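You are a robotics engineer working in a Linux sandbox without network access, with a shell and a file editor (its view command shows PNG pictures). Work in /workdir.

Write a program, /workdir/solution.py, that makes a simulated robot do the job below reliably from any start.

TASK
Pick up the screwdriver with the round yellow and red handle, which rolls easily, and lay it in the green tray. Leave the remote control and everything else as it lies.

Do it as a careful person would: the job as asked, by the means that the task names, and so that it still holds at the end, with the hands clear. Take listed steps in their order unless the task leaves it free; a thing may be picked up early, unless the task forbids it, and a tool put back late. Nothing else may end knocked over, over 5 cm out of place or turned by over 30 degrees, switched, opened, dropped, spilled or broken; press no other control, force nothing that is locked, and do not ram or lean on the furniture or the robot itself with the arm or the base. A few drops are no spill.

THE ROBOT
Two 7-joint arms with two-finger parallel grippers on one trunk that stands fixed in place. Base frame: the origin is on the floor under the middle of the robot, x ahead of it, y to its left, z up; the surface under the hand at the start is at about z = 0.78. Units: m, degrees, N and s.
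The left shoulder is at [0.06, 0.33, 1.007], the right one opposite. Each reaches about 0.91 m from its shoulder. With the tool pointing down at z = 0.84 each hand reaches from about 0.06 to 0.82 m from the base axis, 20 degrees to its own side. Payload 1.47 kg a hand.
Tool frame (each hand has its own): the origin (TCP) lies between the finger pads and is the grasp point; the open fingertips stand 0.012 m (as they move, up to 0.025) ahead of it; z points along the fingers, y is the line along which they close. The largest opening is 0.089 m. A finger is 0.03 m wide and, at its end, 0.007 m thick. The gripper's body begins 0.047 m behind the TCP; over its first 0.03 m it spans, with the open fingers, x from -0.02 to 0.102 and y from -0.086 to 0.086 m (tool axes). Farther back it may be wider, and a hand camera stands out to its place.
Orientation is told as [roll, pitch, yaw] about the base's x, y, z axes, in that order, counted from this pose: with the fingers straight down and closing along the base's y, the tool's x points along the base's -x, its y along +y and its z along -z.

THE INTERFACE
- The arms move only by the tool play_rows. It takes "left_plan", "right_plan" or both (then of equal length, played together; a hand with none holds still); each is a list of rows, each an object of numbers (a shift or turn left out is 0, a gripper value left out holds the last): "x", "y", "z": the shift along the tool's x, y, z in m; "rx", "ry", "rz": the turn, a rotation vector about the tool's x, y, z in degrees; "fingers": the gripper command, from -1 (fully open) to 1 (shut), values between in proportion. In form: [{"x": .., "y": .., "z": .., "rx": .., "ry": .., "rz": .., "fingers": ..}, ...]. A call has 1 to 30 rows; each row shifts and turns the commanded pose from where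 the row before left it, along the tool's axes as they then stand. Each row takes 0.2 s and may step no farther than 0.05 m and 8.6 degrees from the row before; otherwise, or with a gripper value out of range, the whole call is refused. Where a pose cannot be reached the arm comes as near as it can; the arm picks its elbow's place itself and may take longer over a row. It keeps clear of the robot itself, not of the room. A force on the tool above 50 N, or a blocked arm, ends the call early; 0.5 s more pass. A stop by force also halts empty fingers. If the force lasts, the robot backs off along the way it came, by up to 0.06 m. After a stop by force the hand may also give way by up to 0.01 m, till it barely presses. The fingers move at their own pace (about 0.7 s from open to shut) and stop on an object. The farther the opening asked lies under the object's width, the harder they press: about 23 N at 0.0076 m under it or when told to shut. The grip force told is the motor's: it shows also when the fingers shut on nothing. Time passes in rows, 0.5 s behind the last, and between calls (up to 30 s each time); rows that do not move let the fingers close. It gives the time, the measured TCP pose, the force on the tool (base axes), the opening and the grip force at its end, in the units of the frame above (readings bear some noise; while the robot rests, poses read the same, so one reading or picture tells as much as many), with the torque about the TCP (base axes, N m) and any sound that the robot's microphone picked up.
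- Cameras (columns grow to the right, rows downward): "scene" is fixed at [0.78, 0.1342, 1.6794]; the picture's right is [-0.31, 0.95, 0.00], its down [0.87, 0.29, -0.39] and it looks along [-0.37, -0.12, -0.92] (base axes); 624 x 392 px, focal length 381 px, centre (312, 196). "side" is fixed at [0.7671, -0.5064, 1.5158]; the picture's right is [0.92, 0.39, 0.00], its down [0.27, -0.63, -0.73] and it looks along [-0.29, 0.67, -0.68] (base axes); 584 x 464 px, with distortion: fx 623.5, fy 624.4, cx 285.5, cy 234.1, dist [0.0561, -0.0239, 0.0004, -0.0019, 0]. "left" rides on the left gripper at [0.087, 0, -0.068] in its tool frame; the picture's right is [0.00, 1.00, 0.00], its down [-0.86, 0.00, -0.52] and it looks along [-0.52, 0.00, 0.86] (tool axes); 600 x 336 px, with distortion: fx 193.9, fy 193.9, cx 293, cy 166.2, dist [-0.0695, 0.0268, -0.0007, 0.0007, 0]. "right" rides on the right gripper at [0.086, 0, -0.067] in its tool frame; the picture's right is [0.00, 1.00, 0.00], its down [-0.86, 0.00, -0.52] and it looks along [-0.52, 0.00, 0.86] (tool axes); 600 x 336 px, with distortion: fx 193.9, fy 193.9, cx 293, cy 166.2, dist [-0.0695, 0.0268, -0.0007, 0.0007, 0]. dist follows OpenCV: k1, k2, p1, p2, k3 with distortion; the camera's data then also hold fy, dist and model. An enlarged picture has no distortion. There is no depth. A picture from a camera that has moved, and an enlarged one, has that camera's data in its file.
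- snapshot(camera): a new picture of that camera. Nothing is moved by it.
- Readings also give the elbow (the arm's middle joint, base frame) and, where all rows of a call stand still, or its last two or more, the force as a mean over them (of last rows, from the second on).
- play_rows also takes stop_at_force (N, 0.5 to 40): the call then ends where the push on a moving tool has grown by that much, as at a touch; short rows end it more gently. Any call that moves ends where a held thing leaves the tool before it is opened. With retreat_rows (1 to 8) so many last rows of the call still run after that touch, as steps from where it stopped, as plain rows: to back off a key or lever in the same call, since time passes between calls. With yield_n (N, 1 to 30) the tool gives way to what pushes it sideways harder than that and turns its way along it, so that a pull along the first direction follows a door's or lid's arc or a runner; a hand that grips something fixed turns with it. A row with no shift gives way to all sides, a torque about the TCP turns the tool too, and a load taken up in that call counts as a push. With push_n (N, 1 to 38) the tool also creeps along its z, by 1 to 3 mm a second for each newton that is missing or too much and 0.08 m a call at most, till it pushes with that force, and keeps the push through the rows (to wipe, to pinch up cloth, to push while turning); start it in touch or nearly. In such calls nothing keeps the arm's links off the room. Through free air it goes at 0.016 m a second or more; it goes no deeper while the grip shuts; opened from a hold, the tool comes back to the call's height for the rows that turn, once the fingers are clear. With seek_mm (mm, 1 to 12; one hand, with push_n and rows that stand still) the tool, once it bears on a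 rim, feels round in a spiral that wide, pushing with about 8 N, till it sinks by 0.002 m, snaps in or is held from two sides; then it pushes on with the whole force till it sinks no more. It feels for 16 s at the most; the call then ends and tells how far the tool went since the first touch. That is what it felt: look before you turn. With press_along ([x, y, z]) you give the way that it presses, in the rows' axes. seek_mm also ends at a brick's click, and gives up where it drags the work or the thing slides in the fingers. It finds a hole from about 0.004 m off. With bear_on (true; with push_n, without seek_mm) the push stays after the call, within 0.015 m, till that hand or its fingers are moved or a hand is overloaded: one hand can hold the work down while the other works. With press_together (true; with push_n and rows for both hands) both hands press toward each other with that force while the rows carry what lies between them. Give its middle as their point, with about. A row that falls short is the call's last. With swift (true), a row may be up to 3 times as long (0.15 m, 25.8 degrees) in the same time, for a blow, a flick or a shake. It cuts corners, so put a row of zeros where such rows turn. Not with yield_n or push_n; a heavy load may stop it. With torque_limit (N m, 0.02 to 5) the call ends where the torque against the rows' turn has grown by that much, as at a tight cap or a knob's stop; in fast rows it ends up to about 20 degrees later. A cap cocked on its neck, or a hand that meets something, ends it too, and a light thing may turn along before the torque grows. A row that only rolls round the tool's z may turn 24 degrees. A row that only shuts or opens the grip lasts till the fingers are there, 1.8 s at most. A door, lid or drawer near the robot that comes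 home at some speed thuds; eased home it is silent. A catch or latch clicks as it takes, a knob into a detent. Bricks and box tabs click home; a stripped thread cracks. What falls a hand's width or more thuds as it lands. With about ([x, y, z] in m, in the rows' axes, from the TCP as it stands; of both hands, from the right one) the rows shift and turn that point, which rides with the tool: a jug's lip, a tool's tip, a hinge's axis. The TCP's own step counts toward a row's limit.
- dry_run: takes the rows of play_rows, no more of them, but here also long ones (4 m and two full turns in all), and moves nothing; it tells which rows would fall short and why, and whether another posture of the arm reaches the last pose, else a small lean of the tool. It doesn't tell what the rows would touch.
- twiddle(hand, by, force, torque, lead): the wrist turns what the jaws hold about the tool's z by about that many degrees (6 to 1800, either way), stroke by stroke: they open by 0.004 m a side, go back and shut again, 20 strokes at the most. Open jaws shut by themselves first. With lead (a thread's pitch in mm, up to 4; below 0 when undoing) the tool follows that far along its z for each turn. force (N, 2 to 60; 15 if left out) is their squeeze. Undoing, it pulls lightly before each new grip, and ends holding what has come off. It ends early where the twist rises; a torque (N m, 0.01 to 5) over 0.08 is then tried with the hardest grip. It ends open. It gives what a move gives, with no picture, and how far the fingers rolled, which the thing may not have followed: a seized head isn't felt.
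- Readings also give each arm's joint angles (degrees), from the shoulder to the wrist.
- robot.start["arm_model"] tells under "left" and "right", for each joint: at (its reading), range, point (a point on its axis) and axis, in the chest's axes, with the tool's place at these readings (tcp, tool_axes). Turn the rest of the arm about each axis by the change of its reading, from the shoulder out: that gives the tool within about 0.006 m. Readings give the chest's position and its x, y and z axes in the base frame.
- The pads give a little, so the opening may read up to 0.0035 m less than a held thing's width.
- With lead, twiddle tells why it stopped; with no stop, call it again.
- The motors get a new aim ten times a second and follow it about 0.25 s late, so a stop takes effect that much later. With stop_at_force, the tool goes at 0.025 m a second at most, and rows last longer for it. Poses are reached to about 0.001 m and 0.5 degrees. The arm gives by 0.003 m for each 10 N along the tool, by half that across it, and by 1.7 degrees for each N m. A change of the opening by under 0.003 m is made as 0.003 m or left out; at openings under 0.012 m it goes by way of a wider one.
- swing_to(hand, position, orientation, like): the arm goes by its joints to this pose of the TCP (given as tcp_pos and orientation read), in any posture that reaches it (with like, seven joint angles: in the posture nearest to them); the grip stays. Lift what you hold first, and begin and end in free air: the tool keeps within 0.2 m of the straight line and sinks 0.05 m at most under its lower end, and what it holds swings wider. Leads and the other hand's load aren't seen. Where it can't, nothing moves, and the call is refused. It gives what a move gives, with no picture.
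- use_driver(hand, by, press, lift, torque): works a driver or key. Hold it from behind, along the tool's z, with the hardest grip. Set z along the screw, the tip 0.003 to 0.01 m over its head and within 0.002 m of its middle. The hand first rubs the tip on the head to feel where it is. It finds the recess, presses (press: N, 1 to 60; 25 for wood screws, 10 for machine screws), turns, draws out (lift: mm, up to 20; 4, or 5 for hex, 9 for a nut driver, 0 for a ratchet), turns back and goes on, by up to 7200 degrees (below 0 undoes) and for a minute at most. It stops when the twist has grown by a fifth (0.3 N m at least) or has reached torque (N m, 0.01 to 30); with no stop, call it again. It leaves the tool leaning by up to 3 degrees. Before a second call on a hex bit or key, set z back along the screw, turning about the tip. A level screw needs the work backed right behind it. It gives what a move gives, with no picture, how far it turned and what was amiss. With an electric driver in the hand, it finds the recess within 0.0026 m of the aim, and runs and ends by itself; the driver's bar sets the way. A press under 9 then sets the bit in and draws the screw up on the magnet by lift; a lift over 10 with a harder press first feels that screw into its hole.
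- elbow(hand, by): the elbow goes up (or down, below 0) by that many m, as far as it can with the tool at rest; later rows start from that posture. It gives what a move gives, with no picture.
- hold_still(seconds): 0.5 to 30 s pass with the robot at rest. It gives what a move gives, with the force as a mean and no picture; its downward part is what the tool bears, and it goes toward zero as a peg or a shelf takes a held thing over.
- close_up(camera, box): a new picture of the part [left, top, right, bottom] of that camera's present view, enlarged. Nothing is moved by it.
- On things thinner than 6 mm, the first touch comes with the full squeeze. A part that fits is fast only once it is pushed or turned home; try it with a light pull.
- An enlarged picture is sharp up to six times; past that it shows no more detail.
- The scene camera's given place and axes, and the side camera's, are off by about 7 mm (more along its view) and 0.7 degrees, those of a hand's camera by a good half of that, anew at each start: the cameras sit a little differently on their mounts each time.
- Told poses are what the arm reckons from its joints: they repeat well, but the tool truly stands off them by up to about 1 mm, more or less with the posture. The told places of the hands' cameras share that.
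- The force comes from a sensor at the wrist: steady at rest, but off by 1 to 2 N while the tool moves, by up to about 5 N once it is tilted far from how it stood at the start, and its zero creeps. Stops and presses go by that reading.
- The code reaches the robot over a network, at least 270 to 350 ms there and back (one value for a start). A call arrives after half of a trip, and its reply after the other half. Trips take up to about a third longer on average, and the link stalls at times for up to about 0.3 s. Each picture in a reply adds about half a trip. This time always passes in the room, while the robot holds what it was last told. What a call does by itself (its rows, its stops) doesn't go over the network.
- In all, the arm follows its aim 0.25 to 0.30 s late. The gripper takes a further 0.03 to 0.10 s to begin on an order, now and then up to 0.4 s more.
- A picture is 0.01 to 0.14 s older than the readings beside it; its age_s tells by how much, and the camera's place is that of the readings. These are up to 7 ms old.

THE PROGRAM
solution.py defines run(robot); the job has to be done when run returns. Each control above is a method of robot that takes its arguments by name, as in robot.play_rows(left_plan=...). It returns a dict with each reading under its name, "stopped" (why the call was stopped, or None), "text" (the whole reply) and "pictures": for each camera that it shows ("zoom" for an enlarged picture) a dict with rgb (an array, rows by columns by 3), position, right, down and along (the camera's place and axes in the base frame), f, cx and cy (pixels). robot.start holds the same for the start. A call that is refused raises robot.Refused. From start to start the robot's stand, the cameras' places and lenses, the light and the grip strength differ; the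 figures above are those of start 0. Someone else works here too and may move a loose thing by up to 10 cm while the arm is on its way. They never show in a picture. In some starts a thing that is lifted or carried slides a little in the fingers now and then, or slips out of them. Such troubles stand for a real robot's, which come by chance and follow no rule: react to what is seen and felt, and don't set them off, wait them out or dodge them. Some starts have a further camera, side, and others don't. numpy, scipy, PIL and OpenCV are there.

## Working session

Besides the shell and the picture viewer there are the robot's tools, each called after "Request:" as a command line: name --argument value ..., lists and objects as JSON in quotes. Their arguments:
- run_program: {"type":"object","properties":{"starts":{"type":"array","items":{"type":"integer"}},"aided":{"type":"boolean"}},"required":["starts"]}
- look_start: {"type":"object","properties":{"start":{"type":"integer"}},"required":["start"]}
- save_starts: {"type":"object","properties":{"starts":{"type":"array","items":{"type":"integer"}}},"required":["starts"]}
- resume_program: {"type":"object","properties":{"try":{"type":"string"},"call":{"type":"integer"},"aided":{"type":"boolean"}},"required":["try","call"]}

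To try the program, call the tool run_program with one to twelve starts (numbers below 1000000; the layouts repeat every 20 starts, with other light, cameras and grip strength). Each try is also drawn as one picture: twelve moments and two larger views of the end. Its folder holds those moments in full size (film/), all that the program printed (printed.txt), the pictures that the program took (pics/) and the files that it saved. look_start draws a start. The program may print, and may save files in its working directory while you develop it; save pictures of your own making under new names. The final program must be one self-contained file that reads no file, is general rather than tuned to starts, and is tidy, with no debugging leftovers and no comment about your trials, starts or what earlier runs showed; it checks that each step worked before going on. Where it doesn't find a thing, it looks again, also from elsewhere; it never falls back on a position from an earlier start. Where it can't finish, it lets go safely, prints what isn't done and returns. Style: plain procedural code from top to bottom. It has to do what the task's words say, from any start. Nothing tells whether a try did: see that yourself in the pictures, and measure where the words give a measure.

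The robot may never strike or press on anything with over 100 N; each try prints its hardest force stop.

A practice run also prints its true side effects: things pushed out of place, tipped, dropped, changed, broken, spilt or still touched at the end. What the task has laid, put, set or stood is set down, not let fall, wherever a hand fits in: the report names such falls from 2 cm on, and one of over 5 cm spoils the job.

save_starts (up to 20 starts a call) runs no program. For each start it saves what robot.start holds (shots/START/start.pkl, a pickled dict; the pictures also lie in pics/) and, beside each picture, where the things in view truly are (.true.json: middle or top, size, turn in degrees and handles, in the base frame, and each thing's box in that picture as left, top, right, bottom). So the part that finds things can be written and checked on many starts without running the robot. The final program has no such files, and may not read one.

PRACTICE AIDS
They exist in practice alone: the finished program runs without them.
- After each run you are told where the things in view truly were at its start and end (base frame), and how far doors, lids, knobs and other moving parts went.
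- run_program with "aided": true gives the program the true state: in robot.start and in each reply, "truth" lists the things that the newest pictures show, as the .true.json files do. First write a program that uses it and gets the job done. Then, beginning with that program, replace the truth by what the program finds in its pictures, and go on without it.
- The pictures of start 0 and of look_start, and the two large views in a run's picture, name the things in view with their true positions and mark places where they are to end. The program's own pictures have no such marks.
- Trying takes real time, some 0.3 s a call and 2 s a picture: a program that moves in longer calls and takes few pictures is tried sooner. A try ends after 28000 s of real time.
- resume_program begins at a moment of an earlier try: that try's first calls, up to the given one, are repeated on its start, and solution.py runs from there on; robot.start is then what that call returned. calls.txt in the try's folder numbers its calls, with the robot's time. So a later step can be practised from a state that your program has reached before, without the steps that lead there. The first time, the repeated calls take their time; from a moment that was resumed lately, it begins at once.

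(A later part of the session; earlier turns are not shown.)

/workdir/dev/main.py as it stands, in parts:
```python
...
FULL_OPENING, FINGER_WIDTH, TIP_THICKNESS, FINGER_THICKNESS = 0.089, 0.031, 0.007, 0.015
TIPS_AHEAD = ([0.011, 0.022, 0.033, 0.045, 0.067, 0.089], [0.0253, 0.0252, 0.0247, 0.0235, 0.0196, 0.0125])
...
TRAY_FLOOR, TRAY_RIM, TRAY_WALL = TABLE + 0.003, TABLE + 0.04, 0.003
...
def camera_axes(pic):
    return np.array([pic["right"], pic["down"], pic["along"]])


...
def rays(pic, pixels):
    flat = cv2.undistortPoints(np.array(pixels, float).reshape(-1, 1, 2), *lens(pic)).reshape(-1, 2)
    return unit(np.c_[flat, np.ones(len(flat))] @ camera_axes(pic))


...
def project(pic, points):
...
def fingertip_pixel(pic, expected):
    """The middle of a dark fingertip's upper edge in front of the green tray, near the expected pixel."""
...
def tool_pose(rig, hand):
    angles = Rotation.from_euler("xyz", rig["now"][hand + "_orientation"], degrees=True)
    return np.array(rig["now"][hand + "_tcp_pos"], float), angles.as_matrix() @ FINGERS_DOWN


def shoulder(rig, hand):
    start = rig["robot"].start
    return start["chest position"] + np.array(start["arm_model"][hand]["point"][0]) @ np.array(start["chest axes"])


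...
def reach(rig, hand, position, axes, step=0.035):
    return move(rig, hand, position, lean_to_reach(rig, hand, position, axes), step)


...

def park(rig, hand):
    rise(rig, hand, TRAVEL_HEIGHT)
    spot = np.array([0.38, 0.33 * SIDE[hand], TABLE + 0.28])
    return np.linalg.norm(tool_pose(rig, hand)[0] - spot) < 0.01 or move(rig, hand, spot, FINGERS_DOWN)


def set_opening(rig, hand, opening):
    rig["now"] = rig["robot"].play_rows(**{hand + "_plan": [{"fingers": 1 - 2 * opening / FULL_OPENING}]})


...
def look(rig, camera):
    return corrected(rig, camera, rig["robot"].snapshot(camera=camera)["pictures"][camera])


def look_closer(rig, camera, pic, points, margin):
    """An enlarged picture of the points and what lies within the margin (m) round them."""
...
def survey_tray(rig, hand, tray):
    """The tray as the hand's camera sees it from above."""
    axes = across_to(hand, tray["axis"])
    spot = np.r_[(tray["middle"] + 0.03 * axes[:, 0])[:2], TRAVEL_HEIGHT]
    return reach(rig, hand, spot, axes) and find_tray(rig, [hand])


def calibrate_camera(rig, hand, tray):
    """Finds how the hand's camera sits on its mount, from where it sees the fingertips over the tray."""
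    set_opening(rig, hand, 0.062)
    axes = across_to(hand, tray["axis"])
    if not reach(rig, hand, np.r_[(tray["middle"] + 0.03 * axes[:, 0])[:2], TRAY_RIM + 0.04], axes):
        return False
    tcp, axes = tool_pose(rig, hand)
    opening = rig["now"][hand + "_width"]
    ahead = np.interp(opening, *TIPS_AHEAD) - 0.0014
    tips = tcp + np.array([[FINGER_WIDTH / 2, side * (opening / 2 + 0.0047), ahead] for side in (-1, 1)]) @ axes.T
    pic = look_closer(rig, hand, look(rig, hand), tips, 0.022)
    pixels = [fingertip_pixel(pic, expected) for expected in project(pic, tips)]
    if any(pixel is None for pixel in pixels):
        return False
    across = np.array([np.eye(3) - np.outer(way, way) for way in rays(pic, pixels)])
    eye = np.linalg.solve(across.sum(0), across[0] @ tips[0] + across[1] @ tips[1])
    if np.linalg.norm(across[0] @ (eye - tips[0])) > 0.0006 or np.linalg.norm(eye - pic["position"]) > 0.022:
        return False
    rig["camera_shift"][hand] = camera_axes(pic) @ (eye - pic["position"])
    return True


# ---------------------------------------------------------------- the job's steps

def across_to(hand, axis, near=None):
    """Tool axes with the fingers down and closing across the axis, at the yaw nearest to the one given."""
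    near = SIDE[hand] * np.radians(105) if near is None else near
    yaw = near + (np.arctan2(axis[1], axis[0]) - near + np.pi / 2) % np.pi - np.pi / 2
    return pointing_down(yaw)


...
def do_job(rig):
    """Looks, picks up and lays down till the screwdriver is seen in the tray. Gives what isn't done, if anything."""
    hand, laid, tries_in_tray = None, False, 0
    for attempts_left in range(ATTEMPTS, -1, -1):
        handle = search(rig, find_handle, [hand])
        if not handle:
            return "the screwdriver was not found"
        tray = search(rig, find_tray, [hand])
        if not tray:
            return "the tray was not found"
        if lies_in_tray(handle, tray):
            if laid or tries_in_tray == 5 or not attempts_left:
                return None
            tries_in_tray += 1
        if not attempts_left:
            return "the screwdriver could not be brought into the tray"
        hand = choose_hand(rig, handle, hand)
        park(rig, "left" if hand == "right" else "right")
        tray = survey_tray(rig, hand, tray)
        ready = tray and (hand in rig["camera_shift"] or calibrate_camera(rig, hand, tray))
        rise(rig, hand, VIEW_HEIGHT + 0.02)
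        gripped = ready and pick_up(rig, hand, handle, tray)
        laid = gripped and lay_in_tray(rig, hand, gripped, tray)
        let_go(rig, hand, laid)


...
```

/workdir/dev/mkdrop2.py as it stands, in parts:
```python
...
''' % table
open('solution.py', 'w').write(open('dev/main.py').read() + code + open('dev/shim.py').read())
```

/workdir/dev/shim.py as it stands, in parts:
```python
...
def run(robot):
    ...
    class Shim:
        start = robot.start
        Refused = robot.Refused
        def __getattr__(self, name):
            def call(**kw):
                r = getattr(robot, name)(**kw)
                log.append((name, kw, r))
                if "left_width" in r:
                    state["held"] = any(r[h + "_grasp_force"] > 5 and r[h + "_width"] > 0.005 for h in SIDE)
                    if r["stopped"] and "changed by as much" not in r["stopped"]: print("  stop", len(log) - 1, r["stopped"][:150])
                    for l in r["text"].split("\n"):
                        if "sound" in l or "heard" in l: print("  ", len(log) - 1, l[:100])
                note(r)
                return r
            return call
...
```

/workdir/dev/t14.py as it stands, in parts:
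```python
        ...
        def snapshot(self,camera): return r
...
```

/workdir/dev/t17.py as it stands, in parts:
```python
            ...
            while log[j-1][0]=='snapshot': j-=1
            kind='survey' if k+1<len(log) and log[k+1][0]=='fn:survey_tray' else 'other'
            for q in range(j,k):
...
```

View /workdir/dev/v.png

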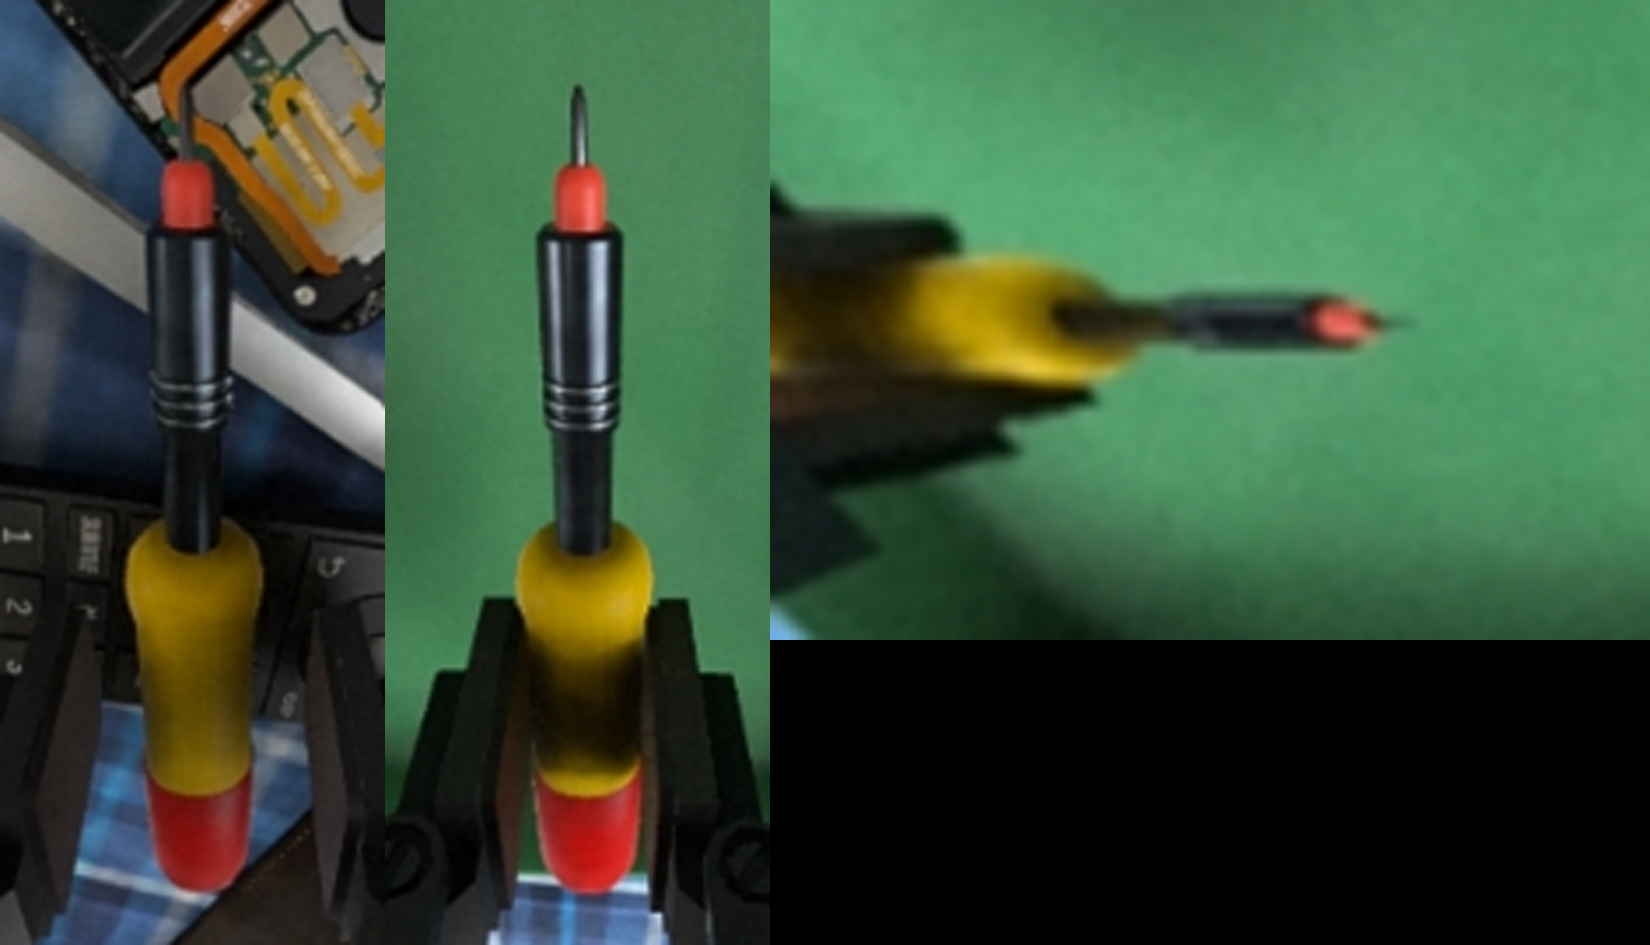

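```bash
cd /workdir && tail -22 runs/013_start102/calls.txt | cut -c1-220; python - <<'E'
import pickle
log=pickle.load(open('runs/013_start102/log.pkl','rb'))
k=[i for i,l in enumerate(log) if l[0]=='fn:lay_in_tray'][0]
print(log[k-1][2]['text'][:900])
E
cat > solution.py <<'E'
def run(robot):
    r = robot.snapshot(camera="right")
    print(robot.start.get("right_tcp_pos"), [t for t in r.get("truth", []) if "screwdriver" in t["name"]])
    for i in range(2):
        print(robot.hold_still(seconds=2)["right_force"])
E
```

```text
23 25.5 s play_rows
24 25.9 s snapshot
25 26.4 s close_up
26 28.9 s play_rows
27 30.5 s play_rows
28 31.9 s play_rows
29 32.2 s snapshot
30 33.6 s play_rows
31 35.0 s play_rows
32 38.2 s play_rows
33 38.5 s snapshot
34 39.1 s snapshot
35 41.8 s play_rows
36 43.3 s play_rows
37 44.6 s play_rows
38 46.2 s play_rows
39 47.9 s play_rows
40 48.2 s snapshot
41 48.6 s close_up
42 49.1 s snapshot
43 49.6 s snapshot
44 53.4 s play_rows
time_s: 43.3
left_tcp_pos: [0.3796, 0.33, 1.0601]
left_orientation: [0.0, 0.0, 0.0]
left_force: [-0.2, 0.0, -0.1]
left_moment: [0.0, -0.02, 0.0]
left_width: 0.0889
left_grasp_force: 0.0
left_joint angles: [30.5, -34.5, -22.5, 130.0, -12.6, 82.6, -166.7]
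left_elbow: [-0.0379, 0.4108, 1.2761]
right_tcp_pos: [0.3677, -0.0735, 0.8188]
right_orientation: [0.0, 0.1, -89.6]
right_force: [0.3, 0.5, 0.1]
right_moment: [-0.09, 0.07, 0.01]
right_width: 0.0208
right_grasp_force: 20.6
right_joint angles: [73.2, 2.1, -33.3, 142.5, 2.0, 35.7, -52.1]
right_elbow: [0.103, -0.2859, 1.298]
right joints allow a turn about the tool's z of: [220.0, -120.0]
chest position: [0.0, -0.0, 1.007]
chest axes: [[1.0, 0.0, 0.0], [0.0, 1.0, 0.0], [0.0, 0.0, 1.0]]
stopped in row 4 (right hand): the force on the tool changed by as much as was asked; the commanded pose now lies on the row's line, as far along as the tool 
```

Request:
resume_program --try "013_start102" --call 36 --aided true

```text
start 102: the program ran to its end; ended at 50 s after 3 calls; force stops 0; side effects: screwdriver is still touched; picture: runs/014_start102/film.png
truly, at the start (base frame, m): yellow and red screwdriver middle [0.638, 0.007, 0.808], turned -75.0 degrees; ready tray top [0.37, -0.05, 0.783], turned 0.0 degrees; remote control middle [0.658, -0.004, 0.788], turned -83.0 degrees; white corner bracket middle [0.545, 0.064, 0.781], turned -90.0 degrees; phone battery middle [0.596, 0.126, 0.786], turned -125.0 degrees; cell tester middle [0.555, 0.265, 0.794], turned -90.0 degrees; cell tester slider middle [0.573, 0.293, 0.807], slid to -0.0 (shut 0.0, open 0.004); opened phone middle [0.607, 0.119, 0.786], turned -125.0 degrees; remote list key middle [0.573, 0.002, 0.797], slid to -0.0 (shut 0.0, open 0.001); remote number seven key middle [0.584, 0.003, 0.797], slid to -0.0 (shut 0.0, open 0.001); steel shield plate middle [0.617, 0.156, 0.78], turned -90.0 degrees; remote number zero key middle [0.575, -0.014, 0.797], slid to -0.0 (shut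 0.0, open 0.001); remote number four key middle [0.596, 0.005, 0.797], slid to -0.0 (shut 0.0, open 0.001); remote number eight key middle [0.586, -0.012, 0.797], slid to -0.0 (shut 0.0, open 0.001); ready tray middle [0.37, -0.05, 0.8], turned 0.0 degrees; remote number one key middle [0.607, 0.006, 0.797], slid to -0.0 (shut 0.0, open 0.001)
truly, at the end (base frame, m): yellow and red screwdriver middle [0.368, -0.058, 0.798], turned -90.0 degrees; ready tray top [0.37, -0.05, 0.783], turned 0.0 degrees; remote control middle [0.658, -0.004, 0.788], turned -83.0 degrees; ready tray middle [0.37, -0.05, 0.8], turned 0.0 degrees; mobile phone middle [0.547, -0.126, 0.784], turned 2.0 degrees; remote last key middle [0.577, -0.03, 0.797], slid to -0.0 (shut 0.0, open 0.001); remote number zero key middle [0.575, -0.014, 0.797], slid to -0.0 (shut 0.0, open 0.001); remote list key middle [0.573, 0.002, 0.797], slid to -0.0 (shut 0.0, open 0.001); white corner bracket middle [0.545, 0.064, 0.781], turned -90.0 degrees; remote number nine key middle [0.588, -0.028, 0.797], slid to -0.0 (shut 0.0, open 0.001); remote number eight key middle [0.586, -0.012, 0.797], slid to -0.0 (shut 0.0, open 0.001); remote number seven key middle [0.584, 0.003, 0.797], slid to -0.0 (shut 0.0, open 0.001); remote number six key middle [0.599, -0.027, 0.797], slid to -0.0 (shut 0.0, open 0.001); remote number five key middle [0.597, -0.011, 0.797], slid to -0.0 (shut 0.0, open 0.001); remote number four key middle [0.596, 0.005, 0.797], slid to -0.0 (shut 0.0, open 0.001); remote number three key middle [0.61, -0.026, 0.797], slid to -0.0 (shut 0.0, open 0.001)
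truly, parts that move: cell tester slider slides from 0 (shut) to 4 (open) mm: -0 at the start, -0 to -0 on the way, -0 at the end; remote list key slides from 0 (shut) to 1 (open) mm: -0 at the start, -0 to -0 on the way, -0 at the end; remote number seven key slides from 0 (shut) to 1 (open) mm: -0 at the start, -0 to -0 on the way, -0 at the end; remote number zero key slides from 0 (shut) to 1 (open) mm: -0 at the start, -0 to -0 on the way, -0 at the end; remote number four key slides from 0 (shut) to 1 (open) mm: -0 at the start, -0 to -0 on the way, -0 at the end; remote number eight key slides from 0 (shut) to 1 (open) mm: -0 at the start, -0 to -0 on the way, -0 at the end; remote number one key slides from 0 (shut) to 1 (open) mm: -0 at the start, -0 to -0 on the way, -0 at the end; heating plate dial turns from 0 (shut) to 270 (open) degrees: 0 at the start, 0 to 0 on the way, 0 at the end
[0.3677, -0.0735, 0.8187] [{'name': 'yellow and red screwdriver', 'centre': [0.368, -0.058, 0.798], 'size': [0.148, 0.021, 0.021], 'yaw': -90.0, 'tilt': 3, 'foot_top_z': [0.783, 0.812]}]
[0.3, 0.4, 0.2]
[0.7, 0.3, 0.2]
```

```bash
cd /workdir; python dev/mkdrop2.py 19:7 16:7 13:8 10:6 && python - <<'E'
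s=open('/workdir/solution.py').read()
s=s.replace('        start = robot.start\n','        start = dict(robot.start, pictures={c: p for c, p in robot.start["pictures"].items() if c != "side"})\n')
open('/workdir/solution.py','w').write(s)
E
grep -n 'c != "side"' solution.py
```

```text
644:        start = dict(robot.start, pictures={c: p for c, p in robot.start["pictures"].items() if c != "side"})
```

Request:
run_program --starts '[19,16,13,10]' --aided true

```text
start 19: the program ran to its end; ended at 179 s after 148 calls; force stops 0; side effects: none; picture: runs/015_start19/film.png
truly, at the start (base frame, m): yellow and red screwdriver middle [0.638, 0.007, 0.808], turned -75.0 degrees; ready tray top [0.37, -0.05, 0.783], turned 0.0 degrees; remote control middle [0.658, -0.004, 0.788], turned -83.0 degrees; white corner bracket middle [0.545, 0.064, 0.781], turned -90.0 degrees; phone battery middle [0.596, 0.126, 0.786], turned -125.0 degrees; cell tester middle [0.555, 0.265, 0.794], turned -90.0 degrees; remote list key middle [0.573, 0.002, 0.797], slid to -0.0 (shut 0.0, open 0.001); opened phone middle [0.607, 0.119, 0.786], turned -125.0 degrees; cell tester slider middle [0.573, 0.293, 0.807], slid to -0.0 (shut 0.0, open 0.004); remote number seven key middle [0.584, 0.003, 0.797], slid to -0.0 (shut 0.0, open 0.001); steel shield plate middle [0.617, 0.156, 0.78], turned -90.0 degrees; remote number zero key middle [0.575, -0.014, 0.797], slid to -0.0 (shut 0.0, open 0.001); remote number four key middle [0.596, 0.005, 0.797], slid to -0.0 (shut 0.0, open 0.001); spare phone battery middle [0.55, -0.244, 0.782], turned -88.0 degrees; remote number eight key middle [0.586, -0.012, 0.797], slid to -0.0 (shut 0.0, open 0.001);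 ready tray middle [0.37, -0.05, 0.8], turned 0.0 degrees
truly, at the end (base frame, m): yellow and red screwdriver middle [0.371, -0.051, 0.794], turned -90.0 degrees; ready tray top [0.37, -0.05, 0.783], turned 0.0 degrees; remote control middle [0.658, -0.004, 0.788], turned -83.0 degrees; heating plate dial middle [0.536, 0.373, 0.811], turned to 0.0 degrees (shut 0.0, open 270.0); charger start key middle [0.523, -0.363, 0.797], slid to -0.0 (shut 0.0, open 0.002); cell tester slider middle [0.573, 0.293, 0.807], slid to -0.0 (shut 0.0, open 0.004); cell tester middle [0.555, 0.265, 0.794], turned -90.0 degrees; battery charger middle [0.585, -0.335, 0.799], turned -90.0 degrees; spare phone battery middle [0.55, -0.244, 0.782], turned -88.0 degrees; heating plate middle [0.61, 0.435, 0.815], turned -90.0 degrees; triple-a cell middle [0.628, 0.265, 0.789], turned -90.0 degrees; mobile phone middle [0.551, -0.126, 0.784], turned -1.0 degrees; triple-a cell middle [0.645, 0.265, 0.789], turned -90.0 degrees; soldering iron lead middle [0.638, -0.426, 0.788]; cell dish middle [0.645, 0.265, 0.787], turned -90.0 degrees; ready tray middle [0.37, -0.05, 0.8], turned 0.0 degrees
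truly, parts that move: remote list key slides from 0 (shut) to 1 (open) mm: -0 at the start, -0 to -0 on the way, -0 at the end; cell tester slider slides from 0 (shut) to 4 (open) mm: -0 at the start, -0 to -0 on the way, -0 at the end; remote number seven key slides from 0 (shut) to 1 (open) mm: -0 at the start, -0 to -0 on the way, -0 at the end; remote number zero key slides from 0 (shut) to 1 (open) mm: -0 at the start, -0 to -0 on the way, -0 at the end; remote number four key slides from 0 (shut) to 1 (open) mm: -0 at the start, -0 to -0 on the way, -0 at the end; remote number eight key slides from 0 (shut) to 1 (open) mm: -0 at the start, -0 to -0 on the way, -0 at the end; heating plate dial turns from 0 (shut) to 270 (open) degrees: 0 at the start, 0 to 0 on the way, 0 at the end; charger start key slides from 0 (shut) to 2 (open) mm: -0 at the start, -0 to -0 on the way, -0 at the end
survey_tray [ 0.373 -0.049] [0.26 0.2 ]
calibrate_camera right [-3.   0.3 -1.4]
fit_handle [ 0.6458 -0.0212  0.8074] pitch -1.0 err [ 0.  -0.  -1.1]
pick_up True z 0.8257 w 0.0208
  T screwdriver [0.498, -0.019, 0.79] -92.0 90
DROP 7 [0.4169, -0.0567, 0.86]
lay_in_tray False [0.4169, -0.0567, 0.86] w 0.0
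survey_tray [ 0.37 -0.05] [0.262 0.202]
  T screwdriver [0.505, -0.018, 0.791] -92.0 114
  T obile phone [0.55, -0.126, 0.784] 0.0 0
  T screwdriver [0.5, -0.018, 0.79] -92.0 90
roll_away gap 0.0262 wanted 0.0073
pick_up False z 0.889 w 0.0
survey_tray [ 0.37 -0.05] [0.262 0.202]
  T screwdriver [0.506, -0.017, 0.791] -93.0 104
  T screwdriver [0.503, -0.017, 0.79] -93.0 90
roll_away gap 0.0287 wanted 0.0048
pick_up False z 0.8899 w 0.0
survey_tray [ 0.371 -0.049] [0.26 0.2 ]
fit_handle [ 0.5022 -0.0465  0.7903] pitch -0.7 err [ 0.3 -0.2 -0. ]
pick_up False z 0.8138 w 0.0269
survey_tray [ 0.371 -0.05 ] [0.262 0.2  ]
fit_handle [ 0.5023 -0.0464  0.7907] pitch -0.6 err [ 0.4 -0.2  0.3]
pick_up True z 0.809 w 0.0208
lay_in_tray True [0.3711, -0.0496, 0.8133] w 0.0208
The screwdriver lies in the tray.

start 16: the program ran to its end; ended at 246 s after 197 calls; force stops 0; side effects: none; picture: runs/015_start16/film.png
truly, at the start (base frame, m): yellow and red screwdriver middle [0.688, 0.007, 0.808], turned -75.0 degrees; ready tray top [0.42, -0.05, 0.783], turned 0.0 degrees; remote control middle [0.708, -0.004, 0.788], turned -83.0 degrees; ready tray middle [0.42, -0.05, 0.8], turned 0.0 degrees; spare phone battery middle [0.6, -0.244, 0.782], turned -88.0 degrees; charger start key middle [0.573, -0.363, 0.797], slid to -0.0 (shut 0.0, open 0.002); mobile phone middle [0.597, -0.126, 0.784], turned 2.0 degrees; battery charger middle [0.635, -0.335, 0.799], turned -90.0 degrees; cell tester middle [0.605, 0.265, 0.794], turned -90.0 degrees; cell tester slider middle [0.623, 0.293, 0.807], slid to -0.0 (shut 0.0, open 0.004); heating plate dial middle [0.586, 0.373, 0.811], turned to 0.0 degrees (shut 0.0, open 270.0); glue spreader middle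 [0.668, -0.161, 0.786], turned -88.0 degrees; white corner bracket middle [0.595, 0.063, 0.781], turned -90.0 degrees; remote last key middle [0.627, -0.03, 0.797], slid to -0.0 (shut 0.0, open 0.001); phone battery middle [0.646, 0.126, 0.786], turned -125.0 degrees; remote number zero key middle [0.625, -0.014, 0.797], slid to -0.0 (shut 0.0, open 0.001)
truly, at the end (base frame, m): yellow and red screwdriver middle [0.421, -0.051, 0.794], turned -90.0 degrees; ready tray top [0.42, -0.05, 0.783], turned 0.0 degrees; remote control middle [0.708, -0.004, 0.788], turned -83.0 degrees; heating plate dial middle [0.586, 0.373, 0.811], turned to 0.0 degrees (shut 0.0, open 270.0); charger start key middle [0.573, -0.363, 0.797], slid to -0.0 (shut 0.0, open 0.002); cell tester slider middle [0.623, 0.293, 0.807], slid to -0.0 (shut 0.0, open 0.004); cell tester middle [0.605, 0.265, 0.794], turned -90.0 degrees; spare phone battery middle [0.6, -0.244, 0.782], turned -88.0 degrees; battery charger middle [0.635, -0.335, 0.799], turned -90.0 degrees; heating plate middle [0.66, 0.435, 0.815], turned -90.0 degrees; ready tray middle [0.42, -0.05, 0.8], turned 0.0 degrees; triple-a cell middle [0.678, 0.265, 0.789], turned -90.0 degrees; mobile phone middle [0.601, -0.126, 0.784], turned -1.0 degrees; triple-a cell middle [0.695, 0.265, 0.789], turned -90.0 degrees; soldering iron lead middle [0.688, -0.426, 0.788]; cell dish middle [0.695, 0.265, 0.787], turned -90.0 degrees
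truly, parts that move: charger start key slides from 0 (shut) to 2 (open) mm: -0 at the start, -0 to -0 on the way, -0 at the end; cell tester slider slides from 0 (shut) to 4 (open) mm: -0 at the start, -0 to -0 on the way, -0 at the end; heating plate dial turns from 0 (shut) to 270 (open) degrees: 0 at the start, 0 to 0 on the way, 0 at the end; remote last key slides from 0 (shut) to 1 (open) mm: -0 at the start, -0 to -0 on the way, -0 at the end; remote number zero key slides from 0 (shut) to 1 (open) mm: -0 at the start, -0 to -0 on the way, -0 at the end; remote number nine key slides from 0 (shut) to 1 (open) mm: -0 at the start, -0 to -0 on the way, -0 at the end; remote list key slides from 0 (shut) to 1 (open) mm: -0 at the start, -0 to -0 on the way, -0 at the end; remote number seven key slides from 0 (shut) to 1 (open) mm: -0 at the start, -0 to -0 on the way, -0 at the end
survey_tray [ 0.424 -0.048] [0.258 0.198]
calibrate_camera right [-2.3  1.2 -1.7]
fit_handle [ 0.6964 -0.0205  0.8085] pitch -0.2 err [0.8 0.8 0.4]
pick_up True z 0.8266 w 0.0208
  T screwdriver [0.536, -0.022, 0.79] -90.0 45
DROP 7 [0.449, -0.0598, 0.8597]
lay_in_tray False [0.449, -0.0598, 0.8597] w 0.0
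survey_tray [ 0.422 -0.049] [0.26  0.202]
  T screwdriver [0.544, -0.021, 0.791] -90.0 66
  T screwdriver [0.54, -0.021, 0.79] -90.0 45
roll_away gap 0.0141 wanted 0.0194
pick_up False z 0.8899 w 0.0
survey_tray [ 0.422 -0.047] [0.26  0.202]
  T screwdriver [0.551, -0.021, 0.791] -90.0 101
  T screwdriver [0.549, -0.021, 0.79] -90.0 90
roll_away gap 0.0182 wanted 0.0153
pick_up False z 0.8903 w 0.0
survey_tray [ 0.422 -0.049] [0.26  0.202]
  T screwdriver [0.555, -0.021, 0.791] -91.0 110
  T obile phone [0.601, -0.126, 0.784] -1.0 0
  T screwdriver [0.551, -0.021, 0.79] -91.0 90
roll_away gap 0.0274 wanted 0.0061
pick_up False z 0.8897 w 0.0
survey_tray [ 0.422 -0.049] [0.26  0.202]
  T screwdriver [0.556, -0.02, 0.791] -91.0 107
  T screwdriver [0.553, -0.02, 0.79] -91.0 90
roll_away gap 0.0292 wanted 0.0043
pick_up False z 0.8894 w 0.0
survey_tray [ 0.422 -0.049] [0.26  0.202]
fit_handle [ 0.5536 -0.0488  0.7912] pitch -0.3 err [0.9 0.5 1. ]
pick_up False z 0.8143 w 0.0268
survey_tray [ 0.422 -0.049] [0.26  0.202]
fit_handle [ 0.5536 -0.0486  0.7915] pitch -0.0 err [0.9 0.7 1.5]
pick_up True z 0.8104 w 0.0208
lay_in_tray True [0.4215, -0.0485, 0.8145] w 0.0208
The screwdriver lies in the tray.

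start 13: the program ran to its end; ended at 90 s after 73 calls; force stops 0; side effects: none; picture: runs/015_start13/film.png
truly, at the start (base frame, m): yellow and red screwdriver middle [0.638, 0.007, 0.808], turned -75.0 degrees; ready tray top [0.37, -0.05, 0.783], turned 0.0 degrees; remote control middle [0.658, -0.004, 0.788], turned -83.0 degrees; cell tester middle [0.555, 0.265, 0.794], turned -90.0 degrees; cell tester slider middle [0.573, 0.293, 0.807], slid to -0.0 (shut 0.0, open 0.004); white corner bracket middle [0.545, 0.064, 0.781], turned -90.0 degrees; phone battery middle [0.596, 0.126, 0.786], turned -125.0 degrees; spare phone battery middle [0.55, -0.244, 0.782], turned -88.0 degrees; opened phone middle [0.607, 0.119, 0.786], turned -125.0 degrees; steel shield plate middle [0.617, 0.156, 0.78], turned -90.0 degrees; heating plate dial middle [0.536, 0.373, 0.811], turned to 0.0 degrees (shut 0.0, open 270.0); ready tray middle [0.37, -0.05, 0.8], turned 0.0 degrees; charger start key middle [0.523, -0.363, 0.797], slid to -0.0 (shut 0.0, open 0.002); mobile phone middle [0.547, -0.126, 0.784], turned 2.0 degrees; remote list key middle [0.573, 0.002, 0.797], slid to -0.0 (shut 0.0, open 0.001); triple-a cell middle [0.628, 0.265, 0.789], turned -90.0 degrees
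truly, at the end (base frame, m): yellow and red screwdriver middle [0.371, -0.049, 0.794], turned -90.0 degrees; ready tray top [0.37, -0.05, 0.783], turned 0.0 degrees; remote control middle [0.658, -0.004, 0.788], turned -83.0 degrees; heating plate dial middle [0.536, 0.373, 0.811], turned to 0.0 degrees (shut 0.0, open 270.0); charger start key middle [0.523, -0.363, 0.797], slid to -0.0 (shut 0.0, open 0.002); cell tester slider middle [0.573, 0.293, 0.807], slid to -0.0 (shut 0.0, open 0.004); cell tester middle [0.555, 0.265, 0.794], turned -90.0 degrees; battery charger middle [0.585, -0.335, 0.799], turned -90.0 degrees; spare phone battery middle [0.55, -0.244, 0.782], turned -88.0 degrees; heating plate middle [0.61, 0.435, 0.815], turned -90.0 degrees; triple-a cell middle [0.628, 0.265, 0.789], turned -90.0 degrees; mobile phone middle [0.547, -0.126, 0.784], turned 2.0 degrees; triple-a cell middle [0.645, 0.265, 0.789], turned -90.0 degrees; soldering iron lead middle [0.638, -0.426, 0.788]; cell dish middle [0.645, 0.265, 0.787], turned -90.0 degrees; ready tray middle [0.37, -0.05, 0.8], turned 0.0 degrees
truly, parts that move: cell tester slider slides from 0 (shut) to 4 (open) mm: -0 at the start, -0 to -0 on the way, -0 at the end; heating plate dial turns from 0 (shut) to 270 (open) degrees: 0 at the start, 0 to 0 on the way, 0 at the end; charger start key slides from 0 (shut) to 2 (open) mm: -0 at the start, -0 to -0 on the way, -0 at the end; remote list key slides from 0 (shut) to 1 (open) mm: -0 at the start, -0 to -0 on the way, -0 at the end; remote last key slides from 0 (shut) to 1 (open) mm: -0 at the start, -0 to -0 on the way, -0 at the end; remote number nine key slides from 0 (shut) to 1 (open) mm: -0 at the start, -0 to -0 on the way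, -0 at the end; remote number zero key slides from 0 (shut) to 1 (open) mm: -0 at the start, -0 to -0 on the way, -0 at the end; remote number seven key slides from 0 (shut) to 1 (open) mm: -0 at the start, -0 to -0 on the way, -0 at the end
survey_tray [ 0.372 -0.043] [0.256 0.198]
calibrate_camera right [-2.   3.5 -0.1]
fit_handle [ 0.6458 -0.0209  0.8077] pitch -0.1 err [ 0.4  0.4 -0.3]
pick_up True z 0.8253 w 0.0208
  T screwdriver [0.345, -0.034, 0.795] -85.0 177
  T screwdriver [0.344, -0.034, 0.794] -85.0 180
DROP 8 [0.3947, -0.0575, 0.8594]
lay_in_tray False [0.3947, -0.0575, 0.8594] w 0.0
survey_tray [ 0.37  -0.048] [0.258 0.202]
fit_handle [ 0.3467 -0.0623  0.7946] pitch -0.2 err [0.6 0.9 0.5]
pick_up True z 0.8135 w 0.0208
lay_in_tray True [0.3707, -0.0656, 0.814] w 0.0208
The screwdriver lies in the tray.

start 10: the program ran to its end; ended at 227 s after 172 calls; force stops 0; side effects: none; picture: runs/015_start10/film.png
truly, at the start (base frame, m): yellow and red screwdriver middle [0.688, 0.007, 0.808], turned -75.0 degrees; ready tray top [0.42, -0.05, 0.783], turned 0.0 degrees; remote control middle [0.708, -0.004, 0.788], turned -83.0 degrees; cell tester middle [0.605, 0.265, 0.794], turned -90.0 degrees; cell tester slider middle [0.623, 0.293, 0.807], slid to -0.0 (shut 0.0, open 0.004); heating plate dial middle [0.586, 0.373, 0.811], turned to 0.0 degrees (shut 0.0, open 270.0); phone battery middle [0.646, 0.126, 0.786], turned -125.0 degrees; triple-a cell middle [0.678, 0.265, 0.789], turned -90.0 degrees; white corner bracket middle [0.595, 0.063, 0.781], turned -90.0 degrees; ready tray middle [0.42, -0.05, 0.8], turned 0.0 degrees; steel shield plate middle [0.667, 0.156, 0.78], turned -90.0 degrees; opened phone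 middle [0.657, 0.119, 0.786], turned -125.0 degrees; triple-a cell middle [0.695, 0.265, 0.789], turned -90.0 degrees; cell dish middle [0.695, 0.265, 0.787], turned -90.0 degrees; triple-a cell middle [0.712, 0.265, 0.789], turned -90.0 degrees; spare phone battery middle [0.6, -0.244, 0.782], turned -88.0 degrees
truly, at the end (base frame, m): yellow and red screwdriver middle [0.42, -0.049, 0.794], turned -90.0 degrees; ready tray top [0.419, -0.05, 0.783], turned 0.0 degrees; remote control middle [0.708, -0.004, 0.788], turned -83.0 degrees; heating plate dial middle [0.586, 0.373, 0.811], turned to 0.0 degrees (shut 0.0, open 270.0); charger start key middle [0.573, -0.363, 0.797], slid to -0.0 (shut 0.0, open 0.002); cell tester slider middle [0.623, 0.293, 0.807], slid to -0.0 (shut 0.0, open 0.004); cell tester middle [0.605, 0.265, 0.794], turned -90.0 degrees; spare phone battery middle [0.6, -0.244, 0.782], turned -88.0 degrees; battery charger middle [0.635, -0.335, 0.799], turned -90.0 degrees; heating plate middle [0.66, 0.435, 0.815], turned -90.0 degrees; ready tray middle [0.419, -0.05, 0.8], turned 0.0 degrees; mobile phone middle [0.602, -0.126, 0.784], turned -1.0 degrees; triple-a cell middle [0.678, 0.265, 0.789], turned -90.0 degrees; triple-a cell middle [0.695, 0.265, 0.789], turned -90.0 degrees; soldering iron lead middle [0.688, -0.426, 0.788]; cell dish middle [0.695, 0.265, 0.787], turned -90.0 degrees
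truly, parts that move: cell tester slider slides from 0 (shut) to 4 (open) mm: -0 at the start, -0 to -0 on the way, -0 at the end; heating plate dial turns from 0 (shut) to 270 (open) degrees: 0 at the start, 0 to 0 on the way, 0 at the end; charger start key slides from 0 (shut) to 2 (open) mm: -0 at the start, -0 to -0 on the way, -0 at the end; remote last key slides from 0 (shut) to 1 (open) mm: -0 at the start, -0 to -0 on the way, -0 at the end; remote number zero key slides from 0 (shut) to 1 (open) mm: -0 at the start, -0 to -0 on the way, -0 at the end; remote number nine key slides from 0 (shut) to 1 (open) mm: -0 at the start, -0 to -0 on the way, -0 at the end; remote number eight key slides from 0 (shut) to 1 (open) mm: -0 at the start, -0 to -0 on the way, -0 at the end; remote list key slides from 0 (shut) to 1 (open) mm: -0 at the start, -0 to -0 on the way, -0 at the end
survey_tray [ 0.42  -0.051] [0.26  0.202]
calibrate_camera right [ 1.1 -2.  -2. ]
fit_handle [ 0.6959 -0.0206  0.809 ] pitch -0.2 err [0.4 0.7 0.9]
pick_up True z 0.8271 w 0.0207
  T screwdriver [0.535, -0.025, 0.79] -87.0 45
DROP 6 [0.4883, -0.054, 0.8601]
lay_in_tray False [0.4883, -0.054, 0.8601] w 0.0
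survey_tray [ 0.419 -0.05 ] [0.262 0.204]
  T screwdriver [0.542, -0.026, 0.79] -87.0 1
roll_away gap 0.0153 wanted 0.0182
pick_up False z 0.89 w 0.0
survey_tray [ 0.421 -0.05 ] [0.262 0.204]
  T screwdriver [0.552, -0.026, 0.79] -90.0 45
  T obile phone [0.601, -0.126, 0.784] 0.0 0
roll_away gap 0.0208 wanted 0.0127
pick_up False z 0.8895 w 0.0
survey_tray [ 0.421 -0.049] [0.26  0.204]
  T screwdriver [0.555, -0.025, 0.79] -90.0 45
roll_away gap 0.0298 wanted 0.0037
pick_up False z 0.8889 w 0.0
survey_tray [ 0.42  -0.049] [0.26  0.202]
fit_handle [ 0.5552 -0.0536  0.7922] pitch 0.2 err [1.2 0.7 2.3]
pick_up False z 0.8144 w 0.0266
survey_tray [ 0.42  -0.049] [0.26  0.202]
fit_handle [ 0.5553 -0.0539  0.7914] pitch -0.3 err [1.3 0.4 1.2]
pick_up True z 0.8098 w 0.0207
lay_in_tray True [0.4207, -0.0474, 0.814] w 0.0207
The screwdriver lies in the tray.
```

```bash
cd /workdir; python - <<'E'
import pickle
log=pickle.load(open('runs/012_start19/log.pkl','rb'))
n=0
for l in log[1:]:
    if l[0].startswith('fn:'):
        if l[0] in('fn:lay_in_tray','fn:survey_tray') and n<50: print('   ',l[0])
        continue
    n+=1
    if 28<n<42: print(n,l[0],l[2].get('time_s'),l[2].get('right_tcp_pos'),l[2].get('right_width'))
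st=log[0][2]
import numpy as np
am={h:{'point':np.array(st['arm_model'][h]['point']).tolist()} for h in ('left','right')}
shim=open('dev/shim.py').read().replace("        start = robot.start\n","        start = dict(robot.start, arm_model=%r, pictures=dict.fromkeys(%r))\n"%(am,list(st['pictures'])))
open('solution.py','w').write(open('dev/main.py').read()+shim)
E
sed -n 30,42p runs/012_start19/calls.txt
```

```text
    fn:survey_tray
29 snapshot None None None
30 play_rows 33.0 [0.6423, -0.0092, 0.8263] 0.0208
31 play_rows 34.5 [0.6422, -0.01, 0.8607] 0.0208
32 play_rows 37.5 [0.3985, -0.0619, 0.8608] 0.0355
33 play_rows 38.9 [0.3988, -0.0619, 0.8609] 0.0
    fn:lay_in_tray
34 play_rows 40.4 [0.3988, -0.0619, 0.8609] 0.0269
35 play_rows 42.0 [0.399, -0.062, 0.8964] 0.0269
36 play_rows 43.2 [0.3983, -0.0627, 0.9601] 0.0269
37 snapshot None None None
38 close_up None None None
39 snapshot None None None
40 snapshot None None None
41 play_rows 46.4 [0.3759, -0.0231, 0.9595] 0.0269
    fn:survey_tray
30 33.0 s play_rows
31 34.5 s play_rows
32 37.5 s play_rows
33 38.9 s play_rows
34 40.4 s play_rows
35 42.0 s play_rows
36 43.2 s play_rows
37 43.5 s snapshot
38 44.0 s close_up
39 44.4 s snapshot
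40 44.9 s snapshot
41 46.4 s play_rows
42 46.7 s snapshot
```

Request:
resume_program --try "012_start19" --call 36 --aided true

```text
start 19: the program ran to its end; ended at 125 s after 70 calls; force stops 0; side effects: none; picture: runs/016_start19/film.png
truly, at the start (base frame, m): yellow and red screwdriver middle [0.638, 0.007, 0.808], turned -75.0 degrees; ready tray top [0.37, -0.05, 0.783], turned 0.0 degrees; remote control middle [0.658, -0.004, 0.788], turned -83.0 degrees; white corner bracket middle [0.545, 0.064, 0.781], turned -90.0 degrees; phone battery middle [0.596, 0.126, 0.786], turned -125.0 degrees; cell tester middle [0.555, 0.265, 0.794], turned -90.0 degrees; remote list key middle [0.573, 0.002, 0.797], slid to -0.0 (shut 0.0, open 0.001); opened phone middle [0.607, 0.119, 0.786], turned -125.0 degrees; cell tester slider middle [0.573, 0.293, 0.807], slid to -0.0 (shut 0.0, open 0.004); remote number seven key middle [0.584, 0.003, 0.797], slid to -0.0 (shut 0.0, open 0.001); steel shield plate middle [0.617, 0.156, 0.78], turned -90.0 degrees; remote number zero key middle [0.575, -0.014, 0.797], slid to -0.0 (shut 0.0, open 0.001); remote number four key middle [0.596, 0.005, 0.797], slid to -0.0 (shut 0.0, open 0.001); spare phone battery middle [0.55, -0.244, 0.782], turned -88.0 degrees; remote number eight key middle [0.586, -0.012, 0.797], slid to -0.0 (shut 0.0, open 0.001); ready tray middle [0.37, -0.05, 0.8], turned 0.0 degrees
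truly, at the end (base frame, m): yellow and red screwdriver middle [0.37, -0.05, 0.794], turned -90.0 degrees; ready tray top [0.37, -0.05, 0.783], turned 0.0 degrees; remote control middle [0.658, -0.004, 0.788], turned -83.0 degrees; heating plate dial middle [0.536, 0.373, 0.811], turned to 0.0 degrees (shut 0.0, open 270.0); charger start key middle [0.523, -0.363, 0.797], slid to -0.0 (shut 0.0, open 0.002); cell tester slider middle [0.573, 0.293, 0.807], slid to -0.0 (shut 0.0, open 0.004); cell tester middle [0.555, 0.265, 0.794], turned -90.0 degrees; battery charger middle [0.585, -0.335, 0.799], turned -90.0 degrees; spare phone battery middle [0.55, -0.244, 0.782], turned -88.0 degrees; heating plate middle [0.61, 0.435, 0.815], turned -90.0 degrees; triple-a cell middle [0.628, 0.265, 0.789], turned -90.0 degrees; mobile phone middle [0.547, -0.126, 0.784], turned 2.0 degrees; triple-a cell middle [0.645, 0.265, 0.789], turned -90.0 degrees; soldering iron lead middle [0.638, -0.426, 0.788]; cell dish middle [0.645, 0.265, 0.787], turned -90.0 degrees; ready tray middle [0.37, -0.05, 0.8], turned 0.0 degrees
truly, parts that move: remote list key slides from 0 (shut) to 1 (open) mm: -0 at the start, -0 to -0 on the way, -0 at the end; cell tester slider slides from 0 (shut) to 4 (open) mm: -0 at the start, -0 to -0 on the way, -0 at the end; remote number seven key slides from 0 (shut) to 1 (open) mm: -0 at the start, -0 to -0 on the way, -0 at the end; remote number zero key slides from 0 (shut) to 1 (open) mm: -0 at the start, -0 to -0 on the way, -0 at the end; remote number four key slides from 0 (shut) to 1 (open) mm: -0 at the start, -0 to -0 on the way, -0 at the end; remote number eight key slides from 0 (shut) to 1 (open) mm: -0 at the start, -0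 to -0 on the way, -0 at the end; heating plate dial turns from 0 (shut) to 270 (open) degrees: 0 at the start, 0 to 0 on the way, 0 at the end; charger start key slides from 0 (shut) to 2 (open) mm: -0 at the start, -0 to -0 on the way, -0 at the end
survey_tray [ 0.373 -0.05 ] [0.262 0.2  ]
calibrate_camera right [-2.8  0.5 -1.2]
  T screwdriver [0.427, -0.036, 0.794] -92.0 0
roll_away gap 0.0194 wanted 0.0141
pick_up False z 0.89 w 0.0
survey_tray [ 0.371 -0.05 ] [0.262 0.2  ]
fit_handle [ 0.4264 -0.0652  0.7944] pitch -0.7 err [-0.1  0.1  0.1]
pick_up True z 0.812 w 0.0208
lay_in_tray True [0.3709, -0.0679, 0.8129] w 0.0208
The screwdriver lies in the tray.
```

```bash
cd /workdir && cp dev/main.py solution.py; python - <<'E'
import glob,re,numpy as np
D={}
for f in sorted(glob.glob('runs/*/printed.txt')):
    s=f.split('/')[1].split('_')[1]
    for l in open(f):
        m=re.match(r'calibrate_camera (\w+) \[(.*)\]',l)
        if m: D[s,m[1]]=np.array(m[2].split(),float)
        elif l.startswith('calibrate_camera'): print(f,l.strip())
A=np.array(list(D.values())); print(len(A),A.mean(0).round(1),A.std(0).round(1),np.abs(A).max(0),np.sort(np.linalg.norm(A,axis=1)).round(1)[-8:])
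E
grep -n "fingertip_pixel" dev/t1*.py | head -3
```

```text
runs/004_start4/printed.txt calibrate_camera right nan
runs/004_start4/printed.txt calibrate_camera right nan
runs/004_start4/printed.txt calibrate_camera right nan
runs/004_start4/printed.txt calibrate_camera right nan
runs/004_start4/printed.txt calibrate_camera right nan
runs/004_start4/printed.txt calibrate_camera right nan
runs/004_start4/printed.txt calibrate_camera right nan
runs/004_start4/printed.txt calibrate_camera right nan
35 [ 0.2 -0.4 -2.3] [2.6 2.7 4.6] [ 6.3  6.4 15.1] [ 7.   7.8  7.9  8.1 10.6 10.8 11.5 15.8]
dev/t15.py:20:    ex=m.project(pic,tips); px=[m.fingertip_pixel(pic,e) for e in ex]
```

```bash
cd /workdir && cp dev/main.py dev/main_v5.py && python - <<'E'
s=open('dev/main.py').read()
a=s.index('def calibrate_camera'); b=s.index("# ---------------------------------------------------------------- the job's steps")
s=s[:a]+'''def mount_shift(rig, hand):
    """How far the hand's camera is off its told place, from where it sees the fingertips. None where that's unclear."""
    tcp, axes = tool_pose(rig, hand)
    opening = rig["now"][hand + "_width"]
    ahead = np.interp(opening, *TIPS_AHEAD) - 0.0014
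    tips = tcp + np.array([[FINGER_WIDTH / 2, side * (opening / 2 + 0.0047), ahead] for side in (-1, 1)]) @ axes.T
    pic = look_closer(rig, hand, look(rig, hand), tips, 0.022)
    pixels = [fingertip_pixel(pic, expected) for expected in project(pic, tips)]
    if any(pixel is None for pixel in pixels):
        return None
    across = np.array([np.eye(3) - np.outer(way, way) for way in rays(pic, pixels)])
    eye = np.linalg.solve(across.sum(0), across[0] @ tips[0] + across[1] @ tips[1])
    if np.linalg.norm(across[0] @ (eye - tips[0])) > 0.0006 or np.linalg.norm(eye - pic["position"]) > 0.026:
        return None
    return camera_axes(pic) @ (eye - pic["position"])


def calibrate_camera(rig, hand, tray):
    """Holds the fingertips over the green tray, at one spot after another, till the camera's place is known."""
    set_opening(rig, hand, 0.062)
    axes = across_to(hand, tray["axis"])
    for along in (0.03, 0.07, -0.01):
        spot = np.r_[(tray["middle"] + along * axes[:, 0])[:2], TRAY_RIM + 0.04]
        shift = mount_shift(rig, hand) if reach(rig, hand, spot, axes) else None
        if shift is not None:
            rig["camera_shift"][hand] = shift
            return True
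    return False


'''+s[b:]
old='''        park(rig, "left" if hand == "right" else "right")
        tray = survey_tray(rig, hand, tray)
'''
assert old in s
s=s.replace(old,'''        tray = park(rig, "left" if hand == "right" else "right") and survey_tray(rig, hand, tray)
''')
old='''        park(rig, hand)
    print('''
assert old in s
s=s.replace(old,'''        if not (park(rig, hand) or park(rig, hand)):
            undone = undone or f"the {hand} hand could not be moved clear"
    print(''')
open('dev/main.py','w').write(s)
extra='''

_ms = mount_shift
def mount_shift(rig, hand):
    out = _ms(rig, hand)
    rig["n"] = rig.get("n", 0) + 1
    print("shift", None if out is None else np.round(1000 * out, 1))
    return out if rig["n"] >= 3 else None
'''
open('solution.py','w').write(s+extra+open('dev/shim.py').read())
E
awk 'length>125' dev/main.py; tail -42 dev/main.py
```

```text
def lies_in_tray(handle, tray):
    ends = handle["middle"] + np.outer([-HANDLE_LENGTH / 2, BLADE_END], handle["axis"])
    return all(nearest_wall(tray, end)[0] < 0 for end in ends)


def do_job(rig):
    """Looks, picks up and lays down till the screwdriver is seen in the tray. Gives what isn't done, if anything."""
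    hand, laid, tries_in_tray = None, False, 0
    for attempts_left in range(ATTEMPTS, -1, -1):
        handle = search(rig, find_handle, [hand])
        if not handle:
            return "the screwdriver was not found"
        tray = search(rig, find_tray, [hand])
        if not tray:
            return "the tray was not found"
        if lies_in_tray(handle, tray):
            if laid or tries_in_tray == 5 or not attempts_left:
                return None
            tries_in_tray += 1
        if not attempts_left:
            return "the screwdriver could not be brought into the tray"
        hand = choose_hand(rig, handle, hand)
        tray = park(rig, "left" if hand == "right" else "right") and survey_tray(rig, hand, tray)
        ready = tray and (hand in rig["camera_shift"] or calibrate_camera(rig, hand, tray))
        rise(rig, hand, VIEW_HEIGHT + 0.02)
        gripped = ready and pick_up(rig, hand, handle, tray)
        laid = gripped and lay_in_tray(rig, hand, gripped, tray)
        let_go(rig, hand, laid)


def run(robot):
    rig = {"robot": robot, "now": robot.start, "camera_shift": {}, "blocked": 0}
    try:
        undone = do_job(rig)
    except robot.Refused as refusal:
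        undone = f"the robot refused a step ({refusal})"
    for hand in SIDE:
        if holds(rig, hand):
            let_go(rig, hand, False)
        if not (park(rig, hand) or park(rig, hand)):
            undone = undone or f"the {hand} hand could not be moved clear"
    print(f"Not done: {undone}." if undone else "The screwdriver lies in the tray.")
```

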